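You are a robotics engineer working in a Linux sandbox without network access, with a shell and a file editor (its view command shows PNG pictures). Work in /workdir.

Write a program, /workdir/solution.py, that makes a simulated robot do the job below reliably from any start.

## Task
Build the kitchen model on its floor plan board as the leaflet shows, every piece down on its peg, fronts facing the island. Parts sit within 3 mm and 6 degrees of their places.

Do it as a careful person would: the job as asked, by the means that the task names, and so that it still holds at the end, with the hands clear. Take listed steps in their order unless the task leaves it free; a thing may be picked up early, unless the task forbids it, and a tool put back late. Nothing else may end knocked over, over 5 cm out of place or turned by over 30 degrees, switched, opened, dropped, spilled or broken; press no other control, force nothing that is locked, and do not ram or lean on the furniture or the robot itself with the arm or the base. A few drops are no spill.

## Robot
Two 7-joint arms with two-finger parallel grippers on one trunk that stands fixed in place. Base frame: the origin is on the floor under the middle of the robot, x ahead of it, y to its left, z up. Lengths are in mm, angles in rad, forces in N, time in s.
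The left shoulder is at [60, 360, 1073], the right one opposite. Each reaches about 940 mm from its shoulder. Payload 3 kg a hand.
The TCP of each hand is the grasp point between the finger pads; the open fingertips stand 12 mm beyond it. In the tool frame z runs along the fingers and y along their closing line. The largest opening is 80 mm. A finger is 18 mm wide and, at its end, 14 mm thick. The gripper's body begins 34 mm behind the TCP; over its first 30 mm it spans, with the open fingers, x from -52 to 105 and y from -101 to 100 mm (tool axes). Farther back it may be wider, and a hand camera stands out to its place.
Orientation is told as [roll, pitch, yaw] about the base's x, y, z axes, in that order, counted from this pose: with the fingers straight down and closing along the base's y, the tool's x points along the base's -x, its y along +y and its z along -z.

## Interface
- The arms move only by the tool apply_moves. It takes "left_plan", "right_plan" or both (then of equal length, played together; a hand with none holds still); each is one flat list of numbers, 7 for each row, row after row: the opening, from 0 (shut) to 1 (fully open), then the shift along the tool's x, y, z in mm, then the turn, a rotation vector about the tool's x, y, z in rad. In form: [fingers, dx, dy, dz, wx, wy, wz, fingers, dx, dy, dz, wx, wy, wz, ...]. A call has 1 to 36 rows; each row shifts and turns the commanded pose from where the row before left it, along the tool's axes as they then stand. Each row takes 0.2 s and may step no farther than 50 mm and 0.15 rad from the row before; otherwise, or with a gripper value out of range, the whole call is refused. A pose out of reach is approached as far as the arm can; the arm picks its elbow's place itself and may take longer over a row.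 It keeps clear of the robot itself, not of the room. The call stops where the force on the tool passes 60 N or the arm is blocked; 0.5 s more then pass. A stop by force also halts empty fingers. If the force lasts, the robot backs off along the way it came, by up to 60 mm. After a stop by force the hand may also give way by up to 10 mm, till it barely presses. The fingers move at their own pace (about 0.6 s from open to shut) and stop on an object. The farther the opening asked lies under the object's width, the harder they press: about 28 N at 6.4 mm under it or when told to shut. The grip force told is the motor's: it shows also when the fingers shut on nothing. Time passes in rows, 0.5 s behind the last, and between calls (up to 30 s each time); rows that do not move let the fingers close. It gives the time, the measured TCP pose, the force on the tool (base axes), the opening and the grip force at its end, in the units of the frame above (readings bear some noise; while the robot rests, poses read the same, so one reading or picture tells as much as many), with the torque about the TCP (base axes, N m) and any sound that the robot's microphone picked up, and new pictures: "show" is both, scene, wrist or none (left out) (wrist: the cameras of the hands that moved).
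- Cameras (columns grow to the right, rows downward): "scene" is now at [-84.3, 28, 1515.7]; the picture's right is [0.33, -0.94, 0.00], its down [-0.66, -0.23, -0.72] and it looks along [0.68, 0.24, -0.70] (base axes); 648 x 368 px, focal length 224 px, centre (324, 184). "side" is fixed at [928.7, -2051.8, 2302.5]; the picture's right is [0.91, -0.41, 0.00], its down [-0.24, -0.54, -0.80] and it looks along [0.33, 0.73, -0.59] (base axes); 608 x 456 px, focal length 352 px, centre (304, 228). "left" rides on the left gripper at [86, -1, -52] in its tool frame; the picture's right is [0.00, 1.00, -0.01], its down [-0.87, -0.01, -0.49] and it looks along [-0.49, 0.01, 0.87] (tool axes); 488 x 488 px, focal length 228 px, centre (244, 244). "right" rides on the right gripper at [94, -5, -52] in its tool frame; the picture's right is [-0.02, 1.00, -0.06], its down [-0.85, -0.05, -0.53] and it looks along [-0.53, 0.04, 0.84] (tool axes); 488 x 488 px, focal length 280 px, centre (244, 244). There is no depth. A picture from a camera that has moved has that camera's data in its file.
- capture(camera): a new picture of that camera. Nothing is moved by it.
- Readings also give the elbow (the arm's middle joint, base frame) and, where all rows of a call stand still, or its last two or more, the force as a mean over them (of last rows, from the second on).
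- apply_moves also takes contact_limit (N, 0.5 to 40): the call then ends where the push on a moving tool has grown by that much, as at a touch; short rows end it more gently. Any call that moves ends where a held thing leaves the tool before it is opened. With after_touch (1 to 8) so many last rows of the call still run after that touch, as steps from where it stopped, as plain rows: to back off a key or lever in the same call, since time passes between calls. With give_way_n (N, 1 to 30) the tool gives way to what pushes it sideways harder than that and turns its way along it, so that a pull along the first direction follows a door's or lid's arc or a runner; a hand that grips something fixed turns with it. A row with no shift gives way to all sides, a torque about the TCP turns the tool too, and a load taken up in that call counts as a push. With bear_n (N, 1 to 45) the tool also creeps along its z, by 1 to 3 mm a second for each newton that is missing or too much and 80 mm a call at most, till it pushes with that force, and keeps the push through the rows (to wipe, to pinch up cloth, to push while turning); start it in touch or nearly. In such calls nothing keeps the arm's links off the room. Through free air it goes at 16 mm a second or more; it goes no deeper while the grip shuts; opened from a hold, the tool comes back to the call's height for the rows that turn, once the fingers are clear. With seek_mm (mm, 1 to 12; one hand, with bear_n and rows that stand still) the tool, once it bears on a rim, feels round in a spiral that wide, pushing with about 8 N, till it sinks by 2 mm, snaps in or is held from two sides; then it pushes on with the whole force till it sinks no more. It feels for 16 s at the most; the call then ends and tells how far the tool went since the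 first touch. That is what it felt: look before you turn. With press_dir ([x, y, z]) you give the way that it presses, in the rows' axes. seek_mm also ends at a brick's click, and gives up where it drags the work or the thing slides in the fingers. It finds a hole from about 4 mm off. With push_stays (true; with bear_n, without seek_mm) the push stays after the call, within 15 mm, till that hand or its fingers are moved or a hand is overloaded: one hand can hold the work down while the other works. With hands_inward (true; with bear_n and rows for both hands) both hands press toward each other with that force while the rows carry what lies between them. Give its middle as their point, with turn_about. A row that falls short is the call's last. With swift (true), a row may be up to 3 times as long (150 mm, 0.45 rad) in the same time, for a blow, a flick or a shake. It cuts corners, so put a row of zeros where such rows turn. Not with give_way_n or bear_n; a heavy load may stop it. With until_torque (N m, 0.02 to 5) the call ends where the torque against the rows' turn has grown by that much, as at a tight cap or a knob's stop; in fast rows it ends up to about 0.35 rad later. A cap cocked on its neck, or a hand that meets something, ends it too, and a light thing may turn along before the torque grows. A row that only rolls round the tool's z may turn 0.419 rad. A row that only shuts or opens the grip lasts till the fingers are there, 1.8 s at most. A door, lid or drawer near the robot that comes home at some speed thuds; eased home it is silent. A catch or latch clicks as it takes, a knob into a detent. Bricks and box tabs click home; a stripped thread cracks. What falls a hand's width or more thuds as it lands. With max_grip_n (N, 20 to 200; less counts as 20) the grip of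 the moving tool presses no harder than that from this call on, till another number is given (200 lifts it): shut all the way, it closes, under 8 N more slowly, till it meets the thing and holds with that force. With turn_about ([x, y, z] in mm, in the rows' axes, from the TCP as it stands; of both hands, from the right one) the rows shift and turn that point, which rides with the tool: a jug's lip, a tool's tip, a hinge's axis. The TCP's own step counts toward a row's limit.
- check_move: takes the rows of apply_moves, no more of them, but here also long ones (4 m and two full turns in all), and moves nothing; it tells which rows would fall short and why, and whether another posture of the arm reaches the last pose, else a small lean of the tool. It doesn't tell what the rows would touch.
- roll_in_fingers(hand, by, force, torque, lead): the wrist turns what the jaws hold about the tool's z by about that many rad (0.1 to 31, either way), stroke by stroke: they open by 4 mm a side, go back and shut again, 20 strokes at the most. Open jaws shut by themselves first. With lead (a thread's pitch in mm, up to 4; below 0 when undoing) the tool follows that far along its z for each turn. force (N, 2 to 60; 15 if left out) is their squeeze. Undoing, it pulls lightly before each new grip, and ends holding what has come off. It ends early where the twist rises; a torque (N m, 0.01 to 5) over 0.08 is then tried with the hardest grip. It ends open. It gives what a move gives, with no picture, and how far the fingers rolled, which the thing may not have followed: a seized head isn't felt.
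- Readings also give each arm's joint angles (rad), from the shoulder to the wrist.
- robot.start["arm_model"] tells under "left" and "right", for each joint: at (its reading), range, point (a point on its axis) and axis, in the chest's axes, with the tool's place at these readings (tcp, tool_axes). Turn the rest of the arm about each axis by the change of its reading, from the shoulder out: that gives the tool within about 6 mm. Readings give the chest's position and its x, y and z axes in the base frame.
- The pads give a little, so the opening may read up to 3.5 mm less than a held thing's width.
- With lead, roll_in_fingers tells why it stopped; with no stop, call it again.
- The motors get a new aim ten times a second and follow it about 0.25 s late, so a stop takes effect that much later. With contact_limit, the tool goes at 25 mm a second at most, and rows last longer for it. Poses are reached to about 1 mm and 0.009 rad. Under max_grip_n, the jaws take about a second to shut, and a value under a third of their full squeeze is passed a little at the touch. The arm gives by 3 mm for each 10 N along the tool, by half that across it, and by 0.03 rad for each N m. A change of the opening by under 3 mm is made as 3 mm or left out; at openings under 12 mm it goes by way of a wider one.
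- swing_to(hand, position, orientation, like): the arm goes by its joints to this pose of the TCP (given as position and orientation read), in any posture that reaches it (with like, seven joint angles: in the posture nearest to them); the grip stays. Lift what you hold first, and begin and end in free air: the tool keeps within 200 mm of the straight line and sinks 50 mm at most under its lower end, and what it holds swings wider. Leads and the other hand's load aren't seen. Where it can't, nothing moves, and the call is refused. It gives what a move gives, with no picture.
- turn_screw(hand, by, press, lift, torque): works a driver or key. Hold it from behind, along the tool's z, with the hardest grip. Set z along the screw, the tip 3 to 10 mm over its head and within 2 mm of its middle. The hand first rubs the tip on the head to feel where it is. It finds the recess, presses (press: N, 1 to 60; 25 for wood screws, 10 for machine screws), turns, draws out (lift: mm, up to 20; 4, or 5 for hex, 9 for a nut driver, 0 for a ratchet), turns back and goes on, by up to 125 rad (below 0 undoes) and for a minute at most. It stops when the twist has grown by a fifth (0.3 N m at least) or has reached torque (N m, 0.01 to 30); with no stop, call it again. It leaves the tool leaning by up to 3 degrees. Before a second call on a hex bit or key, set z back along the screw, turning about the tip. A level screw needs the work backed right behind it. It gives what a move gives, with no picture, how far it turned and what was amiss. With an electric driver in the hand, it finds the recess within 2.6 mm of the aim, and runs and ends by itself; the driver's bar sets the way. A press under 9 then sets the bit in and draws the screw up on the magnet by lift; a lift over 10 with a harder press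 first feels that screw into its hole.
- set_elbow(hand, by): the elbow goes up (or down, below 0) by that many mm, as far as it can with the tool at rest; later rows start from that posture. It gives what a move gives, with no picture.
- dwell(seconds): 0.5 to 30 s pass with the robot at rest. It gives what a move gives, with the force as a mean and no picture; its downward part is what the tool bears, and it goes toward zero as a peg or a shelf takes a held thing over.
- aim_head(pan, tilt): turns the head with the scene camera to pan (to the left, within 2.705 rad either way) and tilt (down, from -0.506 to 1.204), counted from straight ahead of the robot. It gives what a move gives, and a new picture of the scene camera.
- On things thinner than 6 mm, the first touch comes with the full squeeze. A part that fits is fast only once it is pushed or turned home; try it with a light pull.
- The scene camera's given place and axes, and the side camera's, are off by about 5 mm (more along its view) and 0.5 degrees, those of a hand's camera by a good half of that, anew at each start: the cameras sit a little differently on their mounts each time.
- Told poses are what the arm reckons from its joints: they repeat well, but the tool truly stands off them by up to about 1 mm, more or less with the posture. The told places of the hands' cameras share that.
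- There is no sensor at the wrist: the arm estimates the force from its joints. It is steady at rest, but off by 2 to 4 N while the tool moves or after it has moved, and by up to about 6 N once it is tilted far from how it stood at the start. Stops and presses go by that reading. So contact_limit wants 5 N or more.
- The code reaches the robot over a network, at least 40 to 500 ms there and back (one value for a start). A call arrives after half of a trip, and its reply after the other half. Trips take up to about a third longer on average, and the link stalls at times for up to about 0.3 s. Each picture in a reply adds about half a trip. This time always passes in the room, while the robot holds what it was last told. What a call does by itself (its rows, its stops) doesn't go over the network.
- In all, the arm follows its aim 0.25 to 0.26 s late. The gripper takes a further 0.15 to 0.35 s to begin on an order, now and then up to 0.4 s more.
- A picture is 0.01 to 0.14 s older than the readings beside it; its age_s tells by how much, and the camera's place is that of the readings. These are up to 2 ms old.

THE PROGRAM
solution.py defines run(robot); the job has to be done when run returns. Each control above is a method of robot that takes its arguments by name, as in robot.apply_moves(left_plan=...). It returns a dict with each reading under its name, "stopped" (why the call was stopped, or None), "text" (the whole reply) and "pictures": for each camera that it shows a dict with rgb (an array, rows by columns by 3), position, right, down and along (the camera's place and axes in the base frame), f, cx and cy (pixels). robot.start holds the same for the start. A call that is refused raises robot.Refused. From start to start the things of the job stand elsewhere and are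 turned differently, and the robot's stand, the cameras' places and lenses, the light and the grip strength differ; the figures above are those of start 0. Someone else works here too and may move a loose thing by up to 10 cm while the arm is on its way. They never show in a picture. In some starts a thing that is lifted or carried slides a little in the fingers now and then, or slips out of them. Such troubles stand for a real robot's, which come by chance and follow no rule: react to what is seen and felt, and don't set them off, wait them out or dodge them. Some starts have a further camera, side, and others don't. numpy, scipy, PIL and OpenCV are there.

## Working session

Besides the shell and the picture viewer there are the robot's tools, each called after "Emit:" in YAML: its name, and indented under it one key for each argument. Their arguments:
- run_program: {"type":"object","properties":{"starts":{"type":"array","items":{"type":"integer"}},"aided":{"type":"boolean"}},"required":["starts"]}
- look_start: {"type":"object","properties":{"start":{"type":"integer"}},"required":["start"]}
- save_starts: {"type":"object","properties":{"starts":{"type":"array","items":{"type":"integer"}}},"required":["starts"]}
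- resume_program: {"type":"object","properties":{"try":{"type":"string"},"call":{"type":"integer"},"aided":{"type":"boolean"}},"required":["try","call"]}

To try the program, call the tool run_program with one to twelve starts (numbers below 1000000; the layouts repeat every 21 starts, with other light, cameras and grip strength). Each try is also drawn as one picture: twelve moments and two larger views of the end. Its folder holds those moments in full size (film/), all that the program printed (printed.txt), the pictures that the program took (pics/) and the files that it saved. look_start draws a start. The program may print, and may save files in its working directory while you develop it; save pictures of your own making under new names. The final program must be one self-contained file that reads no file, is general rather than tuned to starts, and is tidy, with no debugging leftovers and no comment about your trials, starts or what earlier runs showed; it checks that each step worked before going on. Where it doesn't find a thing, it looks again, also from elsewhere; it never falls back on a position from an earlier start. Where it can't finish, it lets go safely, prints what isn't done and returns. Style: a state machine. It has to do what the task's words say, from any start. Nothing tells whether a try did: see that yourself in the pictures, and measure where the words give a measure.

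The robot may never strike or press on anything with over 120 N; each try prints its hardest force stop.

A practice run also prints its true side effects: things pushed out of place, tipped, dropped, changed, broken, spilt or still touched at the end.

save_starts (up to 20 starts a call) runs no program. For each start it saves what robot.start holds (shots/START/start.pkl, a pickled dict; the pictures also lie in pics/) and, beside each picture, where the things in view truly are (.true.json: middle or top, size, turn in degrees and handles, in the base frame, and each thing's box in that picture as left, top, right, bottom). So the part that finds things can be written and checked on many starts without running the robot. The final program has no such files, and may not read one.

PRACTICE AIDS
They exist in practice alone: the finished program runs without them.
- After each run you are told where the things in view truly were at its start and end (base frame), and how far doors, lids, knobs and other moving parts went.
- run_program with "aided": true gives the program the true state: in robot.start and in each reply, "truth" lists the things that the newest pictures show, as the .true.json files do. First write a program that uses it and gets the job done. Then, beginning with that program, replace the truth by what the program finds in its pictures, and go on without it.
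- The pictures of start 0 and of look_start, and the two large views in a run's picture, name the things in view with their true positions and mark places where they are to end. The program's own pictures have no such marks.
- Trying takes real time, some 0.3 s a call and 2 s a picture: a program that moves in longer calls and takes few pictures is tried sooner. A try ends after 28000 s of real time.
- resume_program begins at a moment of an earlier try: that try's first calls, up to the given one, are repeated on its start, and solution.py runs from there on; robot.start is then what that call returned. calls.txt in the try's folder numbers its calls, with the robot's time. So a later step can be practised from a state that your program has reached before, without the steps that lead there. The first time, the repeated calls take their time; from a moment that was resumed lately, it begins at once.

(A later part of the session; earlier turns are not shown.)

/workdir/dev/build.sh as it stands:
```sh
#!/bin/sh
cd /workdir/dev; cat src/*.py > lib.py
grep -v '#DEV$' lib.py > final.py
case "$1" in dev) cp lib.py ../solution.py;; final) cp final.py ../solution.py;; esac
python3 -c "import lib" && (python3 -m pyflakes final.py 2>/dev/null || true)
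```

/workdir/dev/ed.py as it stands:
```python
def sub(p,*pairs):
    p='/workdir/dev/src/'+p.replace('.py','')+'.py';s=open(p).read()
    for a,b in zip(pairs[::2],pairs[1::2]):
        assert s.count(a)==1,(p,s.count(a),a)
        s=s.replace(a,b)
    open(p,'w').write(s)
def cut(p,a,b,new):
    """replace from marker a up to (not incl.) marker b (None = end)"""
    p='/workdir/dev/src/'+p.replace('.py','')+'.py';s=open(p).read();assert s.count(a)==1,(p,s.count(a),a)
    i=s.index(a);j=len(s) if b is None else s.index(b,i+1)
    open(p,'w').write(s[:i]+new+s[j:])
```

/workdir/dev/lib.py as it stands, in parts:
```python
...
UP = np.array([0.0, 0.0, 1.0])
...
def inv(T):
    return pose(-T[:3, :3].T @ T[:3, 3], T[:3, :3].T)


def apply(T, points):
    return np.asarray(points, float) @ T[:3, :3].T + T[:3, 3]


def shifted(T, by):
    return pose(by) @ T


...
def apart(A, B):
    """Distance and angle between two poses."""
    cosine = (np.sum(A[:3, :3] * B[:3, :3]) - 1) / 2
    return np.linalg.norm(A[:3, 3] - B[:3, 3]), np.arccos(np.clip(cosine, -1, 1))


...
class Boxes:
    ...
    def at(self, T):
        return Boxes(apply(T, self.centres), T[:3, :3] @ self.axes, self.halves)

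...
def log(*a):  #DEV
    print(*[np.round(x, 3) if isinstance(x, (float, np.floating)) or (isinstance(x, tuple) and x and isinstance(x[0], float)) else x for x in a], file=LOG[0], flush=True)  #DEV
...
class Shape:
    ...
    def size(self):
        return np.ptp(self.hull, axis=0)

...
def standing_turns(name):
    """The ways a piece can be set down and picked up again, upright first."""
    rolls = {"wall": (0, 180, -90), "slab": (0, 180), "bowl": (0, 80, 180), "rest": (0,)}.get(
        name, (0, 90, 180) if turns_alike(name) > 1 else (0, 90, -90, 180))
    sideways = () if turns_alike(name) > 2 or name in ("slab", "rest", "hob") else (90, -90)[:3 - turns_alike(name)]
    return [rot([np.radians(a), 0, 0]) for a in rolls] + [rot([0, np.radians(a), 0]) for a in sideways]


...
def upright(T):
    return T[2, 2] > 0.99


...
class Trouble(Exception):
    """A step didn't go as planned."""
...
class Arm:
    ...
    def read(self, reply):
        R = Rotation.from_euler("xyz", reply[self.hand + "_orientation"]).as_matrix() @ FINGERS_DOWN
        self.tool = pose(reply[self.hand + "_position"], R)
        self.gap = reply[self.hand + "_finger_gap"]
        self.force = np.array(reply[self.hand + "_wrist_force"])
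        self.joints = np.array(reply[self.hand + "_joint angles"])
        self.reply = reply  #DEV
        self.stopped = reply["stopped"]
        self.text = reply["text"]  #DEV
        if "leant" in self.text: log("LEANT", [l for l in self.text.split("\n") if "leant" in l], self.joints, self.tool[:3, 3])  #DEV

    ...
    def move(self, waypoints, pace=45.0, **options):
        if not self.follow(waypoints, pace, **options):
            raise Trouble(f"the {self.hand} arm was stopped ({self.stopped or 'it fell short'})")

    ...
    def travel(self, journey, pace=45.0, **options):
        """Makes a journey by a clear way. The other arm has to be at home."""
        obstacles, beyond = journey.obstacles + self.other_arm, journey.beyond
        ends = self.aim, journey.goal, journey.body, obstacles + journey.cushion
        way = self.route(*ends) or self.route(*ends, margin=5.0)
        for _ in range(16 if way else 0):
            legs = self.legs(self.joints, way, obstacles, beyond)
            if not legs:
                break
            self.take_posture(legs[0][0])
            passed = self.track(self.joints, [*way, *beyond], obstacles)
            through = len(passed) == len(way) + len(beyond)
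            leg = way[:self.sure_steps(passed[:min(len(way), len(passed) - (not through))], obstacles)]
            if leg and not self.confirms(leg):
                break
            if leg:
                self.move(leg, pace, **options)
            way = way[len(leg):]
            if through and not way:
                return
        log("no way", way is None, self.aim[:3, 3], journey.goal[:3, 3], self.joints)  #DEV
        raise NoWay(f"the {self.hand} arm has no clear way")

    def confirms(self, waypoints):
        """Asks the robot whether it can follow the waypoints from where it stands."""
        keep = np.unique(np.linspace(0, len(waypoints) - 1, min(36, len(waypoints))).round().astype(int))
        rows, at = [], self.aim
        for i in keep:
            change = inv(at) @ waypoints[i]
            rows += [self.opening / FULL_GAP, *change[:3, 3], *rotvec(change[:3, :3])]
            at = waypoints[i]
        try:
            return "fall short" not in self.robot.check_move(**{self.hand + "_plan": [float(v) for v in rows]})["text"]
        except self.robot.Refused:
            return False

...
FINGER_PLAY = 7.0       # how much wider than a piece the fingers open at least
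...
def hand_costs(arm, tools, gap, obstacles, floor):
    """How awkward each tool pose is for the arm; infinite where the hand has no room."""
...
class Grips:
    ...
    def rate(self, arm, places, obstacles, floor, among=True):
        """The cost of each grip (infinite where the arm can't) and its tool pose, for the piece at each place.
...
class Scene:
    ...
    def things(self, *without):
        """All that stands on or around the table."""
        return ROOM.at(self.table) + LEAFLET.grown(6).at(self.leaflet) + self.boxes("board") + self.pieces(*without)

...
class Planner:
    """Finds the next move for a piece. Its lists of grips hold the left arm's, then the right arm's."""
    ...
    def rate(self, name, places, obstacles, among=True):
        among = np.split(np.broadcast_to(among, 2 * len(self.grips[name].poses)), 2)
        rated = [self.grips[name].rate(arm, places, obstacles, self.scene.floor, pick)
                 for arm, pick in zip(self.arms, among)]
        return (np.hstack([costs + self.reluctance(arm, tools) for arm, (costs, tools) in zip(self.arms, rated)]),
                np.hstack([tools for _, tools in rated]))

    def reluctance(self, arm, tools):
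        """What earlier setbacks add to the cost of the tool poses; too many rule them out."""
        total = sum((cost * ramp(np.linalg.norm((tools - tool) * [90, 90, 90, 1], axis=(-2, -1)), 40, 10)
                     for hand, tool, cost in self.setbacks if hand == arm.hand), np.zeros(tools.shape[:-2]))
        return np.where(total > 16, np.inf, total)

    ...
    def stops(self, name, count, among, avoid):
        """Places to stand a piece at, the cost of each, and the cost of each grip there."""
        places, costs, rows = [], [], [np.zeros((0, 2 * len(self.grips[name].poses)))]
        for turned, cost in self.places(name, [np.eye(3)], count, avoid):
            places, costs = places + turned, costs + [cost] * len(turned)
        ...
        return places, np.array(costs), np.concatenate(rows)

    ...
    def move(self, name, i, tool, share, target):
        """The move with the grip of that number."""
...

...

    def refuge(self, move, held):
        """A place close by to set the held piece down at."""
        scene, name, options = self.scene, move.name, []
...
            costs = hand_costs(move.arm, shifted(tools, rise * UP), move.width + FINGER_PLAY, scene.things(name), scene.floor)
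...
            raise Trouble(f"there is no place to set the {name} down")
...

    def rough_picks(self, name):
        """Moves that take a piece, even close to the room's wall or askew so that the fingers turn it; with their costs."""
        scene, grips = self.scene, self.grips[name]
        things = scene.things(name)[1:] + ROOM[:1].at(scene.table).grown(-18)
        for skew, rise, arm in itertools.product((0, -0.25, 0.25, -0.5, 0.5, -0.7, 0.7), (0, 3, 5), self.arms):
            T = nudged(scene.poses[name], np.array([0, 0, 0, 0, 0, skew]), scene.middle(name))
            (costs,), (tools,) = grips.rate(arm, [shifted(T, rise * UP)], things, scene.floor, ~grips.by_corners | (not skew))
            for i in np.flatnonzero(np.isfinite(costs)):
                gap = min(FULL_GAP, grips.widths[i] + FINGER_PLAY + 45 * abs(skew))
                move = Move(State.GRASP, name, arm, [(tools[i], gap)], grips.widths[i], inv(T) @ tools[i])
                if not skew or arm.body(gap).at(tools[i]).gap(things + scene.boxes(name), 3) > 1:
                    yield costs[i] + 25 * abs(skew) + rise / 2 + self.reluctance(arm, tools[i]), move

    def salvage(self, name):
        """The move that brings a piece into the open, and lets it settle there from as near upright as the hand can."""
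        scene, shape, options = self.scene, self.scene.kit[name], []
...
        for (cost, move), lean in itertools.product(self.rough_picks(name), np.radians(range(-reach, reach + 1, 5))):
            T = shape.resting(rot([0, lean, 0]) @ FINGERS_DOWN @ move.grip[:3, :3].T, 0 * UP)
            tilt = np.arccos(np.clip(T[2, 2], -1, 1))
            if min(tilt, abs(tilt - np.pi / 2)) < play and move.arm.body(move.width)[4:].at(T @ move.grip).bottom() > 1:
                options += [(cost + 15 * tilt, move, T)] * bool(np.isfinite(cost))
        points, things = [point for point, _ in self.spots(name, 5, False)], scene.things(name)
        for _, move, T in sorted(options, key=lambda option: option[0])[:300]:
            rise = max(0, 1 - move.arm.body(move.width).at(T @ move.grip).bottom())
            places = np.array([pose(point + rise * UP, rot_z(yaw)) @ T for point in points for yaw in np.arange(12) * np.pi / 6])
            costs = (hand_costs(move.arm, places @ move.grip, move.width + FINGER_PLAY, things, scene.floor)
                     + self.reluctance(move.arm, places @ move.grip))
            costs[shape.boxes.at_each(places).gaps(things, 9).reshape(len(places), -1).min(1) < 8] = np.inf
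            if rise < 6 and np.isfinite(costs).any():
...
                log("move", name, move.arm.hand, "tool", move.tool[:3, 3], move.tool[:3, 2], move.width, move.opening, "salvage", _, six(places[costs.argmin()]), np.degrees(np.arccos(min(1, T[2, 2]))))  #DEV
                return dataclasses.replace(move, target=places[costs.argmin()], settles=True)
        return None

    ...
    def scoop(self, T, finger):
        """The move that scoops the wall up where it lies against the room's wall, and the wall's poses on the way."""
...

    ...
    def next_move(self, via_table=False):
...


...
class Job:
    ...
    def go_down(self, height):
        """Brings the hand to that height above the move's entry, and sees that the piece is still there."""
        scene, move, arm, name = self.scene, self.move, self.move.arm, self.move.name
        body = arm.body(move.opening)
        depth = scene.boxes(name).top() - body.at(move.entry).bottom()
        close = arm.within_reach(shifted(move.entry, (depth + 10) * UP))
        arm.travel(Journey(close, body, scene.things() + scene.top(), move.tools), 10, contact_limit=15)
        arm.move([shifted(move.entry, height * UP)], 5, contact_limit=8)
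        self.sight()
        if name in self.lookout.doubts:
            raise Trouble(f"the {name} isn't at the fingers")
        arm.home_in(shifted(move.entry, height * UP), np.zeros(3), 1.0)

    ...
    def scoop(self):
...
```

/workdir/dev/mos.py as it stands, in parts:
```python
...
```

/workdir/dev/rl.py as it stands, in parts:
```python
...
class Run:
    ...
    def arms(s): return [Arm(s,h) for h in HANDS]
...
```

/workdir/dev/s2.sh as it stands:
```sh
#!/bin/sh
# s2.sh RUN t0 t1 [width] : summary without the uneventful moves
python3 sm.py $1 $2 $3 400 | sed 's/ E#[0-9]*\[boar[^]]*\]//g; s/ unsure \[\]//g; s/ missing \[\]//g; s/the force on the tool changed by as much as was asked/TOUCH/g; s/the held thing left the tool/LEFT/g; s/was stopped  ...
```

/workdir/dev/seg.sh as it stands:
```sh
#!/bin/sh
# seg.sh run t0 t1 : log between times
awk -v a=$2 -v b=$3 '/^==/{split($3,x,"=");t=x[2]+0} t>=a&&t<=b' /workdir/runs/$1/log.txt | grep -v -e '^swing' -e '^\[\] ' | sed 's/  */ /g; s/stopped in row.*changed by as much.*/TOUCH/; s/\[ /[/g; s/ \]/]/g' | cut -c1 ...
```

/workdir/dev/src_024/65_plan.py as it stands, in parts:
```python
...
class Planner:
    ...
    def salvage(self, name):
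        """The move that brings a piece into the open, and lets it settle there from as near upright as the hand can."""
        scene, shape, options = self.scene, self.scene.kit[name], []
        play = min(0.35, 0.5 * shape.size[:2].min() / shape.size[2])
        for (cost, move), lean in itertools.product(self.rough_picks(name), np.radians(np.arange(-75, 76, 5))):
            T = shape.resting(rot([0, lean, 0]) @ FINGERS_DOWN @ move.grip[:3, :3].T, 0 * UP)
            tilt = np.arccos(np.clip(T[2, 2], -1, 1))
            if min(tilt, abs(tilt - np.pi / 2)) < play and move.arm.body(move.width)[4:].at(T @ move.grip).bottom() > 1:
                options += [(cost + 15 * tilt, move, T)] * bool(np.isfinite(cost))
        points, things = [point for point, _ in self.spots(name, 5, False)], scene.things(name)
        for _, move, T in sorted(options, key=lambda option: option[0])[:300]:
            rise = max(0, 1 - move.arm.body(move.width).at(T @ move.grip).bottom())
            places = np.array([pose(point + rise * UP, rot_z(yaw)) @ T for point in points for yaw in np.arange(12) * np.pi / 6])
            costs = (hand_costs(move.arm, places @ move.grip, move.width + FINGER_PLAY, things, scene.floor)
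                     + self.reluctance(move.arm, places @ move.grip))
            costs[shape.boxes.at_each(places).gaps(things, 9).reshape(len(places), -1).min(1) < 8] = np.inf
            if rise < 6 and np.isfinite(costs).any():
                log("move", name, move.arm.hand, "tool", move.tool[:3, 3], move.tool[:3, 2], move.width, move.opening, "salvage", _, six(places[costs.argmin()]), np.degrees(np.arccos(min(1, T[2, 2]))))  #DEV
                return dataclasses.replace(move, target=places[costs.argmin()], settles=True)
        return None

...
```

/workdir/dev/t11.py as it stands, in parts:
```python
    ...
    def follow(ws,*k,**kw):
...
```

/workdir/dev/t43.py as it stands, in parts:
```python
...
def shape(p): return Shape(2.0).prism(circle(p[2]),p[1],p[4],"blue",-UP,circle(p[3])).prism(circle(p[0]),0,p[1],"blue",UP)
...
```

```bash
cd /workdir/dev && sh seg.sh 024_start77 793 856 190 | grep -v "^ pic\|presence" | head -60
```

```text
== CHOOSE t=795.2
route wall inf inf
route wall inf inf
move wall left tool [821.04 482.42 815.48] [0.13 -0.22 -0.97] 16.614 23.614 salvage 1.432 [656.67 366.84 730.34 -0. -0. 180.] 0.0
 rehearsal fails legs 1
infeasible [622.41 366.84 777.71 142.8 -0. 109.58]
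route wall inf inf
route wall inf inf
move wall left tool [821.04 482.42 827.48] [0.13 -0.22 -0.97] 16.614 23.614 salvage 3.41 [732.24 378.59 730.34 -0. -0. 180.] 0.0
 rehearsal fails legs 1
infeasible [685.98 378.59 777.71 142.8 -0. 109.58]
route wall inf inf
route wall inf inf
move wall left tool [798.54 506.51 815.48] [0.13 -0.22 -0.97] 31.151 38.151 salvage 3.948 [768.44 438.21 730.34 0. 0. -150.] 0.0
 rehearsal fails legs 1
infeasible [735.13 427.38 809.86 -125.61 -33.66 -96.39]
route wall inf inf
route wall inf inf
move wall left tool [821.04 482.42 815.48] [0.13 -0.22 -0.97] 16.614 23.614 salvage 5.768 [901.62 476.37 730.34 -0. -0. 180.] 0.0
 rehearsal fails legs 1
infeasible [867.36 476.37 777.71 142.8 -0. 109.58]
route wall inf inf
route wall inf inf
move wall left tool [798.54 506.51 827.48] [0.13 -0.22 -0.97] 31.151 38.151 salvage 6.254 [830.32 480.58 730.34 0. 0. -150.] 0.0
 rehearsal fails legs 1
infeasible [786.63 463.75 809.86 -125.61 -33.66 -96.39]
route wall inf inf
route wall inf inf
move wall left tool [798.54 506.51 827.48] [0.13 -0.22 -0.97] 31.151 38.151 salvage 8.254 [764.8 437.24 730.34 -0. -0. 180.] 0.0
 rehearsal fails legs 1
infeasible [718.54 444.51 809.86 142.8 -0. 109.58]
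route wall inf inf
route wall inf inf
move wall left tool [827.71 471. 827.48] [0.13 -0.22 -0.97] 16.614 23.614 salvage 8.469 [901.02 474.9 734.78 -6.54 -1.75 -149.88] 5.0
== REACH t=795.2
sight wall [0. 0.19 -0.22 -0.02 0. -0.] tool [-12.75 -0.49 -50.43 0.14 -0.01 -0.13]
 ERR wall [0.7 0.2 0.2] yaw -107.7 tilt 90.0 90
== GRASP t=829.4
sight wall [0. -0.09 -0.11 0.07 0. 0.] tool [0.21 -0.32 0.24 0.18 -0.01 -0.18]
 ERR wall [0.6 0. 0.2] yaw -107.7 tilt 90.0 90
closed 16.5 16.614 [1.6 0.1 0.6]
== CARRY t=838.3
 TRUE moved wall [810.0, 486.0, 781.0] -> [901.0, 484.0, 843.0] 48.0 -> -150.0 tilt 5
held 0.912 [0.21 0.25 0.67 0.11 -0.02 0.03] 0.915 [0.19 0. 0.75 -0. 0.02 0.] 0.789
 ERR wall [0.2 -0.2 -0.2] yaw 0.2 tilt 4.9 5
 ERR board [0.1 -0.3 -0.6] yaw 0.5 tilt 0.0 0
== SET_DOWN t=845.4
press [-1.02 0.5 0.98 0.28 0.71 -0.04] [1. 1.5 -1.2] TOUCH
== RELEASE t=850.9
 TRUE moved wall [901.0, 484.0, 843.0] -> [851.0, 516.0, 743.0] -150.0 -> -145.0 tilt 78
doubt wall 0.04
released wall [-0.39 -0.94 0.03 -0.2 0. -2.26]
 ERR wall [50.8 -31.4 47.6] yaw -7.3 tilt 5.0 78
== CHOOSE t=855.9
== SEARCH t=855.9
look 261 7 0.771
 review board 0.919 1392 [0.06 -0.14 0. 0. 0. -0.09]
 refit rest 6 0.484 0.486 [-0.03 0. -0.19 -0.8 0.36 0.06]
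 review rest 0.484 [-0.05 0.28 0. 0. 0. -0.02] False
 lump [1104.07 436.65 793.34] 0.916
```

```bash
cd /workdir/dev
python3 - <<'E'
from ed import *
cut('65_plan','    def refuge(self, move, held):','    def rough_picks','''    def prospects(self, name, places):
        """What it will cost to stand a piece up that is laid down in each of these poses."""
        standing = self.stops(name, 2, True, None)[2].min(0, initial=np.inf)
        return (self.rate(name, places, self.scene.things(name), np.isfinite(standing))[0] + standing).min(1, initial=20)

    def refuge(self, move, held):
        """A place close by to set the held piece down at."""
        scene, name, options = self.scene, move.name, []
        for (turned, cost), rise in itertools.product(self.places(name, standing_turns(name), 6), (0, 5)):
            tools = (np.array(turned)[:, None] @ self.grips[name].alike @ inv(held)).reshape(-1, 4, 4)
            costs = hand_costs(move.arm, shifted(tools, rise * UP), move.width + FINGER_PLAY, scene.things(name), scene.floor)
            costs += cost + rise + self.reluctance(move.arm, tools)
            options += [option for option in zip(costs, tools @ held) if np.isfinite(option[0])]
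        if not options:
            raise Trouble(f"there is no place to set the {name} down")
        costs, places = map(np.array, zip(*sorted(options, key=lambda option: option[0] - 8 * upright(option[1]))[:50]))
        return places[0] if upright(places[0]) else places[np.argmin(costs + self.prospects(name, places))]

''')
sub('65_plan',"play = min(0.35, 0.5 * shape.size[:2].min() / shape.size[2])","""play, reach = (0.03, 60) if name == "wall" else (min(0.35, 0.5 * shape.size[:2].min() / shape.size[2]), 75)""",
"np.radians(np.arange(-75, 76, 5))","np.radians(range(-reach, reach + 1, 5))",
"""            if rise < 6 and np.isfinite(costs).any():
""","""            if rise < 6 and np.isfinite(costs).any():
                if T[2, 2] < 0.7:
                    costs[np.isfinite(costs)] += self.prospects(name, places[np.isfinite(costs)])
""")
E
sh build.sh; cat > t46.py <<'E'
from rl import *
import time
R=Run('024_start77')
for n in (474,668):
    S=R.scene(n);arms=R.arms()
    P=Planner(S,arms);t=time.time()
    mv=P.next_move();print('->',time.time()-t)
    if mv and mv.target is not None:
        S.poses['wall']=mv.target;mv=P.next_move();print('->',time.time()-t)
import re
for d in sorted(glob.glob('/workdir/runs/0[12][0249]_*')):
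    L=open(d+'/log.txt').read() if glob.glob(d+'/log.txt') else ''
    for m in re.finditer(r'stroke 16 True.*\n  pic (\d+)',L):
        R=Run(d.split('/')[-1]);n=int(m.group(1));S=R.scene(n);arms=R.arms();P=Planner(S,arms);tool=R.m[n]['tool']
        mv=min((P.scoop(S.poses['wall'],f)[0] for f in (-1,1)),key=lambda m:apart(m.tool,tool)[1])
        t=time.time();T=P.refuge(mv,inv(mv.grip));print(d[-11:],n,apply(T,S.kit['wall'].middle).round(),round(time.time()-t,1),P.prospects('wall',[T]))
        S.poses['wall']=T;P.next_move()
E
timeout 570 python3 t46.py 2>&1 | sed 's/  */ /g' | cut -c1-170
```

```text
Traceback (most recent call last):
 File "/workdir/dev/t46.py", line 7, in <module>
 mv=P.next_move();print('->',time.time()-t)
 File "/workdir/dev/lib.py", line 2694, in next_move
 move = self.proposal(via_table)
 File "/workdir/dev/lib.py", line 2689, in proposal
 via_table &= upright(scene.poses[name])
 ~~~~~~~~~~~^^^^^^
KeyError: 'wall'
```

```bash
cd /workdir/dev && sed -i 's/for n in (474,668)/for n in (477,671)/' t46.py && (timeout 570 python3 t46.py 2>&1 | sed 's/  */ /g' | cut -c1-170 | head -70)
```

```text
route wall inf inf
route wall inf inf
move wall left tool [820.85 488.44 827.14] [ 0.43 -0.26 -0.87] 16.614 46.114 salvage 14.492 [ 905.25 477.35 730.34 -0. -0. -150. ] 0.0
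-> 6.801828384399414
route wall 1.73 1.895
move wall left tool [900.1 482.77 837.52] [ 0.43 0.25 -0.87] 31.151 48.151 grip [ 1.75 -7.27 107.18] to [811.99 232.87 742.8 ] True 0.0
-> 7.081212043762207
route wall 3.044 9.489
move wall left tool [782.45 486.34 815.14] [ 0.5 0. -0.87] 31.151 48.151 grip [33.91 -7.27 85.4 ] to [818. 483.89 730.34] False 0.0
-> 1.2541122436523438
route wall 0.262 0.03
move wall left tool [811.7 487.52 825.22] [ 0. 0. -1.] 31.151 48.151 grip [ 0. -7.27 94.88] to [811.92 232.78 742.8 ] True 0.0
-> 1.5122976303100586
```

```bash
cd /workdir/dev && python3 - <<'E'
s=open('t46.py').read().replace("for n in (477,671)","for n in ()").replace(r"True.*\n  pic",r"True(?:.*\n)*?  pic")
open('t46.py','w').write(s)
E
timeout 570 python3 t46.py 2>&1 | sed 's/  */ /g' | grep -v "^move.*grip" | cut -c1-150 | head -60
```

```text
019_start20 373 [804. 353. 796.] 0.7 [7.27]
route corner 4.538 1.768
019_start21 363 [764. 573. 785.] 0.7 [7.17]
route corner 0.01 0.2
019_start22 213 [836. 486. 800.] 0.6 [7.9]
route corner 1.248 0.736
019_start26 405 [736. 570. 783.] 0.7 [7.52]
route corner 0.176 0.242
019_start29 203 [833. 572. 790.] 0.6 [7.92]
route corner 5.803 11.225
019_start34 326 [655. 413. 792.] 0.7 [7.21]
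route pantry 0.168 6.136
019_start35 366 [811. 487. 781.] 0.6 [7.44]
route oven 0.813 8.367
020_start47 442 [711. 531. 783.] 0.6 [7.42]
route wall 3.021 10.748
 rehearsal fails legs 1
infeasible [681.21 514.38 817.56 -31.29 116.78 18.07]
route wall 4.669 9.568
024_start76 529 [517. 438. 792.] 0.7 [7.03]
route wall 3.518 9.25
024_start77 444 [672. 373. 781.] 0.6 [7.45]
route wall 3.032 9.242
024_start77 637 [732. 386. 781.] 0.6 [7.56]
route wall 3.032 9.194
```

```bash
cd /workdir/dev && python3 - <<'E'
from ed import *
sub('40_arm','''        if "leant" in self.text:''','''        if self.stopped and "as much as was asked" not in self.stopped: log("HARDSTOP", self.stopped, self.tool[:3, 3], self.force)  #DEV
        if "leant" in self.text:''')
E
for s in 72 76 78; do grep -B9 "TROUBLE GRASP" ../runs/024_start$s/log.txt | grep -v "pic\|^swing" | sed 's/  */ /g; s/the force on the tool changed by as much as was asked.*/TOUCH/' | cut -c1-170; echo; done
```

```text
sight dishwasher [ 0.41 0.67 0. 0. 0. -0.09] tool [ 2.88 0.06 -104.46 -0.29 -0.23 0.17]
 ERR dishwasher [ 0.6 -0.3 0.6] yaw 0.6 tilt 0.0 0
== GRASP t=495.1
 presence wide cabinet 0.525 39 0.519
sight dishwasher [-0.27 -0.4 0. 0. 0. -0.51] tool [ 1.64 1.8 2.14 -0.29 -0.23 -0.34]
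 ERR dishwasher [ 1. -0.4 0.6] yaw 0.1 tilt 0.0 0
closed 32.0 32.419 [ 1.5 -1.3 -0.6]
TROUBLE GRASP the right arm was stopped (stopped in row 5 (right hand): the held thing left the tool; the commanded pose is now the measured one)
--
route dishwasher inf inf
route slab 2.091 11.586
move slab left tool [ 448.7 -232.16 768.08] [-0. 0. -1.] 12.967 29.967 grip [ 0. 15.67 24.35] to [740.95 195.74 743.73] False 0.0
== REACH t=690.4
sight slab [0.27 0.26 0. 0. 0. 0.03] tool [ -0.06 0.29 -128.02 0. -0.11 0.01]
 ERR slab [ 0.3 0.5 -0.2] yaw -0.3 tilt 0.0 0
== GRASP t=719.2
TROUBLE GRASP the left arm was stopped (stopped in row 4 (left hand): TOUCH
--
== CHOOSE t=973.2
route dishwasher inf inf
route wide cabinet 0.023 5.57
move wide cabinet right tool [ 568.95 -278.37 767.73] [ 0. 0.01 -1. ] 32.419 49.419 grip [ 0. 0. 23.5] to [ 603.99 -280.8 743.73] False 0.0
== REACH t=973.2
sight wide cabinet [-0.53 0.07 0. 0. 0. 0.22] tool [ -1.68 1.29 -129.06 -0.08 -0.16 0.54]
 ERR wide cabinet [-0.4 -0.8 1.1] yaw 0.0 tilt 0.6 0
== GRASP t=990.4
TROUBLE GRASP the right arm was stopped (stopped in row 11 (right hand): TOUCH
--
== REACH t=1589.2
sight oven [-0.16 0.24 0. 0. -0. 0.79] tool [ 1.11 0.95 -53.05 0. 0.39 0.92]
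 ERR oven [-0. 0. -0.8] yaw 0.0 tilt 0.3 0
== GRASP t=1608.5
sight oven [ 0.03 -0.2 -0. -0. 0. -0.07] tool [ 0.78 0.77 -0.65 0. 0.4 0.34]
 ERR oven [-0.1 0.2 -0.8] yaw -0.0 tilt 0.3 0
closed 32.5 32.419 [ 1.5 -1. -0.6]
TROUBLE GRASP the right arm was stopped (stopped in row 6 (right hand): the held thing left the tool; the commanded pose is now the measured one)

 ERR pantry [-0.5 0.4 0.2] yaw -0.1 tilt 0.0 0
== CHOOSE t=1022.1
route island 1.336 2.313
move island right tool [ 609.08 -298.14 793.13] [-0. -0. -1.] 10.001 27.001 grip [-31.19 0. 47.77] to [544.56 126.06 756.79] True 0.0
== REACH t=1022.1
sight island [ 0.42 -0.24 0. 0. 0. -0.76] tool [ 3.82 -4.7 -90.37 0.12 0.4 -0.41]
 ERR island [-0.3 0. -0.2] yaw -1.1 tilt 0.0 0
== GRASP t=1032.5
TROUBLE GRASP the right arm was stopped (stopped in row 5 (right hand): TOUCH
--
 ERR bowl [ -9.6 -20.9 44.1] yaw -0.0 tilt 0.0 77
== CHOOSE t=1176.7
route hob 1.043 4.969
move hob right tool [490.34 -35.57 758.36] [-0. -0. -1.] 47.623 64.623 grip [-0. -0. 13.] to [540.63 118.49 802.04] True 0.0
== REACH t=1176.7
sight hob [0.23 0.52 0. 0. 0. 0.06] tool [ 6.38 1.23 -123.74 -0.4 0.52 -0.14]
 ERR hob [-0.1 -0.9 -0.4] yaw -0.3 tilt 0.0 0
== GRASP t=1188.7
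TROUBLE GRASP the right arm was stopped (stopped in row 5 (right hand): TOUCH

sight narrow cabinet [ 0.5 -0.59 0. 0. 0. 0.02] tool [ -60.24 -0.72 -108.33 0.05 0.09 0.09]
 ERR narrow cabinet [-0.7 0.1 -0.5] yaw 0.7 tilt 0.0 0
== GRASP t=384.4
 TRUE moved narrow cabinet [258.0, 323.0, 762.0] -> [259.0, 246.0, 762.0] 124.0 -> 122.0 tilt 0
 presence narrow cabinet 0.061 55 0.943
doubt narrow cabinet 0.061
sight narrow cabinet [-0.21 0.85 0. 0. 0. -0.49] tool [ 1.64 -2.21 0.4 -0.2 0.21 -0.34]
 ERR narrow cabinet [-2.3 76.4 -0.5] yaw 2.2 tilt 0.0 0
TROUBLE GRASP the narrow cabinet isn't at the fingers
--
== REACH t=686.0
sight wide cabinet [ 0.78 0.36 0. 0. 0. -0.16] tool [ 54.51 0.28 -94.66 -0.19 0.08 0.34]
 ERR wide cabinet [-0.1 -0.8 -0.5] yaw 0.5 tilt 0.0 0
== GRASP t=694.2
sight wide cabinet [-0.05 -0.05 0. 0. 0. 0.04] tool [-1.3 -0.88 -0.44 -0.24 0.02 0.42]
 ERR wide cabinet [-0.2 -0.8 -0.5] yaw 0.5 tilt 0.0 0
closed 57.8 57.832 [ 0.6 -0.8 0.3]
TROUBLE GRASP the left arm was stopped (stopped in row 5 (left hand): the held thing left the tool; the commanded pose is now the measured one)
--
 ERR bowl [-1. 0.4 -0.4] yaw -0.0 tilt 0.0 0
== CHOOSE t=1310.7
route hob 2.891 3.701
move hob left tool [296.36 137.43 749.87] [-0. -0. -1.] 53.548 60.548 grip [-0. -0. 13.] to [459.28 236.12 800.59] True 0.0
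== REACH t=1310.7
sight hob [ 0.23 -0.65 0. 0. 0. 0.09] tool [ -4.12 3.05 -138.03 -0.17 -0.23 0.14]
 ERR hob [-0.7 1.1 -0.3] yaw 0.4 tilt 0.0 0
== GRASP t=1314.5
TROUBLE GRASP the left arm was stopped (stopped in row 3 (left hand): TOUCH
--
 ERR hob [-0.7 0.5 -0.1] yaw 0.0 tilt 1.0 0
== CHOOSE t=1349.4
route hob 3.767 4.573
move hob right tool [295.37 133.64 752.01] [-0.03 -0.25 -0.97] 53.548 60.548 grip [-0. -3.95 14.92] to [458.96 236.42 800.59] True 0.0
== REACH t=1349.4
sight hob [ 1.54 -0.66 -0.02 -0. -0. -0.1 ] tool [ 36.46 -0.02 -132.7 -0.01 0.22 -0.49]
 ERR hob [ 0.7 -0.4 -0.1] yaw -0.1 tilt 1.0 0
== GRASP t=1366.7
TROUBLE GRASP the right arm was stopped (stopped in row 5 (right hand): TOUCH
```

```bash
cd /workdir/dev && for s in 72 76 78; do grep -A14 "TROUBLE GRASP.*as much as" ../runs/024_start$s/log.txt | grep "TROUBLE\|TRUE\|== SEARCH" | sed 's/  */ /g; s/the force on the tool changed by as much as was asked/TOUCH/' | cut -c1-200; echo; done; sh s2.sh 024_start78 1250 1500 250;  sh s2.sh 024_start72 640 1100 250
```

```text
TROUBLE GRASP the left arm was stopped (stopped in row 4 (left hand): TOUCH; the commanded pose now lies on the row's line, as far along as the tool got)
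== SEARCH t=729.5
TROUBLE GRASP the right arm was stopped (stopped in row 11 (right hand): TOUCH; the commanded pose now lies on the row's line, as far along as the tool got)
== SEARCH t=1000.5
 TRUE moved wide cabinet [569.0, -278.0, 768.0] -> [631.0, -302.0, 768.0] 55.0 -> 56.0 tilt 0

TROUBLE GRASP the right arm was stopped (stopped in row 5 (right hand): TOUCH; the commanded pose now lies on the row's line, as far along as the tool got)
== SEARCH t=1040.4
TROUBLE GRASP the right arm was stopped (stopped in row 5 (right hand): TOUCH; the commanded pose now lies on the row's line, as far along as the tool got)
== SEARCH t=1198.2

TROUBLE GRASP the left arm was stopped (stopped in row 3 (left hand): TOUCH; the commanded pose now lies on the row's line, as far along as the tool got)
== SEARCH t=1324.4
TROUBLE GRASP the right arm was stopped (stopped in row 5 (right hand): TOUCH; the commanded pose now lies on the row's line, as far along as the tool got)
== SEARCH t=1377.1

##### 024_start78
1278 #796 bowl L ~#810 H [-0.9 0.8 -5.1] E#810[bowl -0.8 -0.3 -1.2 y0 t5/1] E#813[bowl -1.2 -0.6 -1.1 y0 t0/5] (-0.4,0.2:-0.6)
1311 #818 hob L !!#822 GRASP ( 3 (left hand): TOUCH; 
1324 SEARCH L6 found [hob]
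1349 #848 hob R !!#855 GRASP ( 5 (right hand): TOUCH; 
1377 SEARCH L6 found [hob] E#883[hob 0.2 0.0 -0.6 y0 t3/0]
1409 #883 hob R E#889[hob -0.1 -0.1 -0.6 y0 t3/0] E#893[hob -0.4 -0.1 -0.6 y0 t3/0] ~#899 H [ 0.7 -1.4 3.7] (-0.5,-0.2:0.5)
##### 024_start72
631 #406 dishwasher R>tbl !!#418 CARRY ( 21 (right hand): LEFT; 
664 SEARCH MOVED#418[dishwasher 4 5 1 y-24 t112] L7 found [dishwasher]
690 #447 slab L>tbl !!#454 GRASP ( 4 (left hand): TOUCH; 
730 SEARCH L7 found [slab]
764 #490 sink R>tbl
803 #507 sink L>tbl
848 #532 slab L>tbl
888 #552 wide cabinet R>tbl
928 #573 wide cabinet R>tbl !!#581 CARRY ( 5 (right hand): LEFT; 
950 SEARCH MOVED#581[wide cabinet 85 36 0 y-5 t0] L6 found [wide cabinet]
973 #605 wide cabinet R>tbl !!#608 GRASP ( 11 (right hand): TOUCH; 
1000 SEARCH MOVED#608[wide cabinet 62 -24 0 y1 t0] L6 found [wide cabinet]
1025 #634 dishwasher R>tbl ?#653 dishwasher 0.354 E#653[dish -0.0 -5.6 2.9 y0 t10/0]
```

```bash
cd /workdir/dev && python3 - <<'E'
import re,glob,numpy as np
E=[];S=[]
for d in sorted(glob.glob('/workdir/runs/02[04]_*')):
    L=open(d+'/log.txt').read()
    for m in re.finditer(r'== GRASP.*\n(?:(?!==).*\n)*?sight .* tool \[(.*)\]',L): E.append(np.array(m.group(1).split(),float))
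    for m in re.finditer(r'^swing .*\] \[([-\d. ]+)\] ',L,re.M):
        v=m.group(1).split()
        if len(v)==2:S.append(np.array(v,float))
E=np.array(E);S=np.array(S);q=[50,80,95,99,100]
print(len(E),np.percentile(np.hypot(E[:,0],E[:,1]),q).round(1),np.percentile(E[:,2],[0,1,5,50,95,99,100]).round(1),np.percentile(np.linalg.norm(E[:,3:],axis=1),q).round(2))
print(len(S),np.percentile(S,q,axis=0).round(3).T)
E
grep -n "def nearest_on" -A12 src/00_head.py
```

```text
365 [1.3 2.3 3.9 6.4 7.8] [-5.9 -2.8 -1.2  0.   1.3  2.3  3.1] [0.34 0.62 1.38 3.28 4.44]
691 [[0.45  0.62  0.825 0.94  1.2  ]
 [0.    0.01  0.01  0.01  0.01 ]]
88:def nearest_on(path, T):
89-    """The pose of a path that lies nearest to T."""
90-    options = []
91-    for A, B in zip(path, path[1:]):
92-        step = B[:3, 3] - A[:3, 3]
93-        options.append(between(A, B, np.clip((T[:3, 3] - A[:3, 3]) @ step / (step @ step + 1e-9), 0, 1)))
94-    return min(options, key=lambda option: apart(option, T)[0])
95-
96-
97-def ramp(value, none, full):
98-    return np.clip((value - none) / (full - none), 0, 1)
99-
100-
```

```bash
cd /workdir/dev && python3 - <<'E'
from ed import *
sub('40_arm','''            if through and not way:
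                return
''','''            if through and not way:
                return self.true_up()
''','''    def confirms(self, waypoints):''','''    def true_up(self):
        """Rows add up on the robot's own aim, which strays at stops; in free air the tool shows by how much."""
        goal, (distance, angle) = self.aim, apart(self.aim, self.tool)
        if distance > 2.2 or angle > 0.015:
            log("true up", distance, angle)  #DEV
            self.aim = self.tool
            self.move([goal], 6.0, rest=0)

    def confirms(self, waypoints):''')
sub('70_job','''        arm.move([shifted(move.entry, height * UP)], 5, contact_limit=8)
''','''        if not arm.follow([shifted(move.entry, height * UP)], 5, contact_limit=8):
            log("early touch", (arm.tool - move.entry)[:3, 3], arm.force)  #DEV
            if (arm.tool - move.entry)[2, 3] > height + 2.5:
                raise Trouble(f"the fingers have met something above the {name}")
            arm.move([shifted(arm.aim, UP)])
            height = (arm.tool - move.entry)[2, 3]
''')
E
sh build.sh; cat par.sh; sh par.sh t11.py 200 2>&1 | tail -24
```

```text
#!/bin/sh
export OMP_NUM_THREADS=1 OPENBLAS_NUM_THREADS=1
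(timeout 570 python3 $1 1 2 3 4 5 6 7 8 9 10 > /tmp/a.txt 2>&1 &  timeout 570 python3 $1 12 13 14 15 16 17 18 19 20 21 > /tmp/b.txt 2>&1; wait); cat /tmp/a.txt /tmp/b.txt | grep -v '^  File "/nix' | cut -c1-${2:-400}
1 25 37 x x corn dish oven<sin wide micr<wal frid<wal SLIDE wall~ {'swings': 22, ('visit', True): 24} {7: 4, 3: 5, 2: 3, 1: 13}
2 23 13 micr<nar pant<nar draw sink left<wal hob {'swings': 9, ('visit', True): 24} {4: 24}
3 21 16 frid<cor narr sink oven {'swings': 5, ('visit', True): 24} {1: 2, 3: 2, 7: 1}
4 22 24 oven<nar draw~<nar narr frid<wid slab {'swings': 28, ('visit', True): 24} {4: 51, 1: 9, 2: 2, 3: 4}
5 26 26 dish oven<wal pant<wal SLIDE wall~ wall micr slab<pan hob {'swings': 8, ('visit', True): 24} {7: 2}
6 20 18 draw micr slab {'swings': 16, ('visit', True): 24} {1: 6, 4: 10, 6: 4, 3: 1}
7 19 9 pant<nar micr {'swings': 5, ('visit', True): 24} {1: 2, 7: 2}
8 23 18 corn draw oven<wal SLIDE wall~ hob {'swings': 19, ('visit', True): 24} {1: 6}
9 22 21 narr dish bowl<wal frid oven {'swings': 25, ('visit', True): 24} {2: 14, 1: 6, 3: 6}
10 18 15 draw wall~ {'swings': 22, ('visit', True): 24} {7: 1, 1: 6, 2: 2, 3: 16}
12 21 17 narr draw sink oven x x x x {'swings': 13, ('visit', True): 24} {7: 26, 1: 7, 3: 22}
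13 23 21 pant<cor sink hob<wal SLIDE wall~ wall {'swings': 20, ('visit', True): 24} {1: 6, 7: 30, 2: 7, 3: 4}
14 25 22 oven<cor narr frid<wal SLIDE wall~ wall micr pant {'swings': 10, ('visit', True): 24} {1: 6, 4: 4}
15 21 15 narr draw wide slab {'swings': 31, ('visit', True): 24, ('visit', False): 1, 'limit': 1} {2: 8, 7: 16, 1: 14, 3: 28}
16 20 13 narr draw dish {'swings': 16, ('visit', True): 24} {1: 6, 7: 1, 2: 2}
17 18 10 pant {'swings': 26, ('visit', True): 23} {7: 1, 1: 7, 4: 30, 2: 9, 3: 7}
18 22 14 micr<cor draw wall~ oven pant hob {'swings': 11, ('visit', True): 24} {1: 8}
19 23 15 corn oven<nar draw sink micr<wid wall~ pant {'swings': 8, ('visit', True): 24} {1: 6}
20 21 26 x x isla<wal SLIDE wall~ frid {'swings': 21, ('visit', True): 24} {1: 10, 6: 10, 5: 2, 7: 20, 3: 4, 2: 7}
21 24 31 sink micr<wal oven<wal pant<wal SLIDE wall~ frid {'swings': 10, ('visit', True): 24} {4: 6, 2: 2, 5: 2}
```

```bash
cd /workdir/dev && sh build.sh dev && rm -rf src_025 && cp -r src src_025
```

```text
(no output)
```

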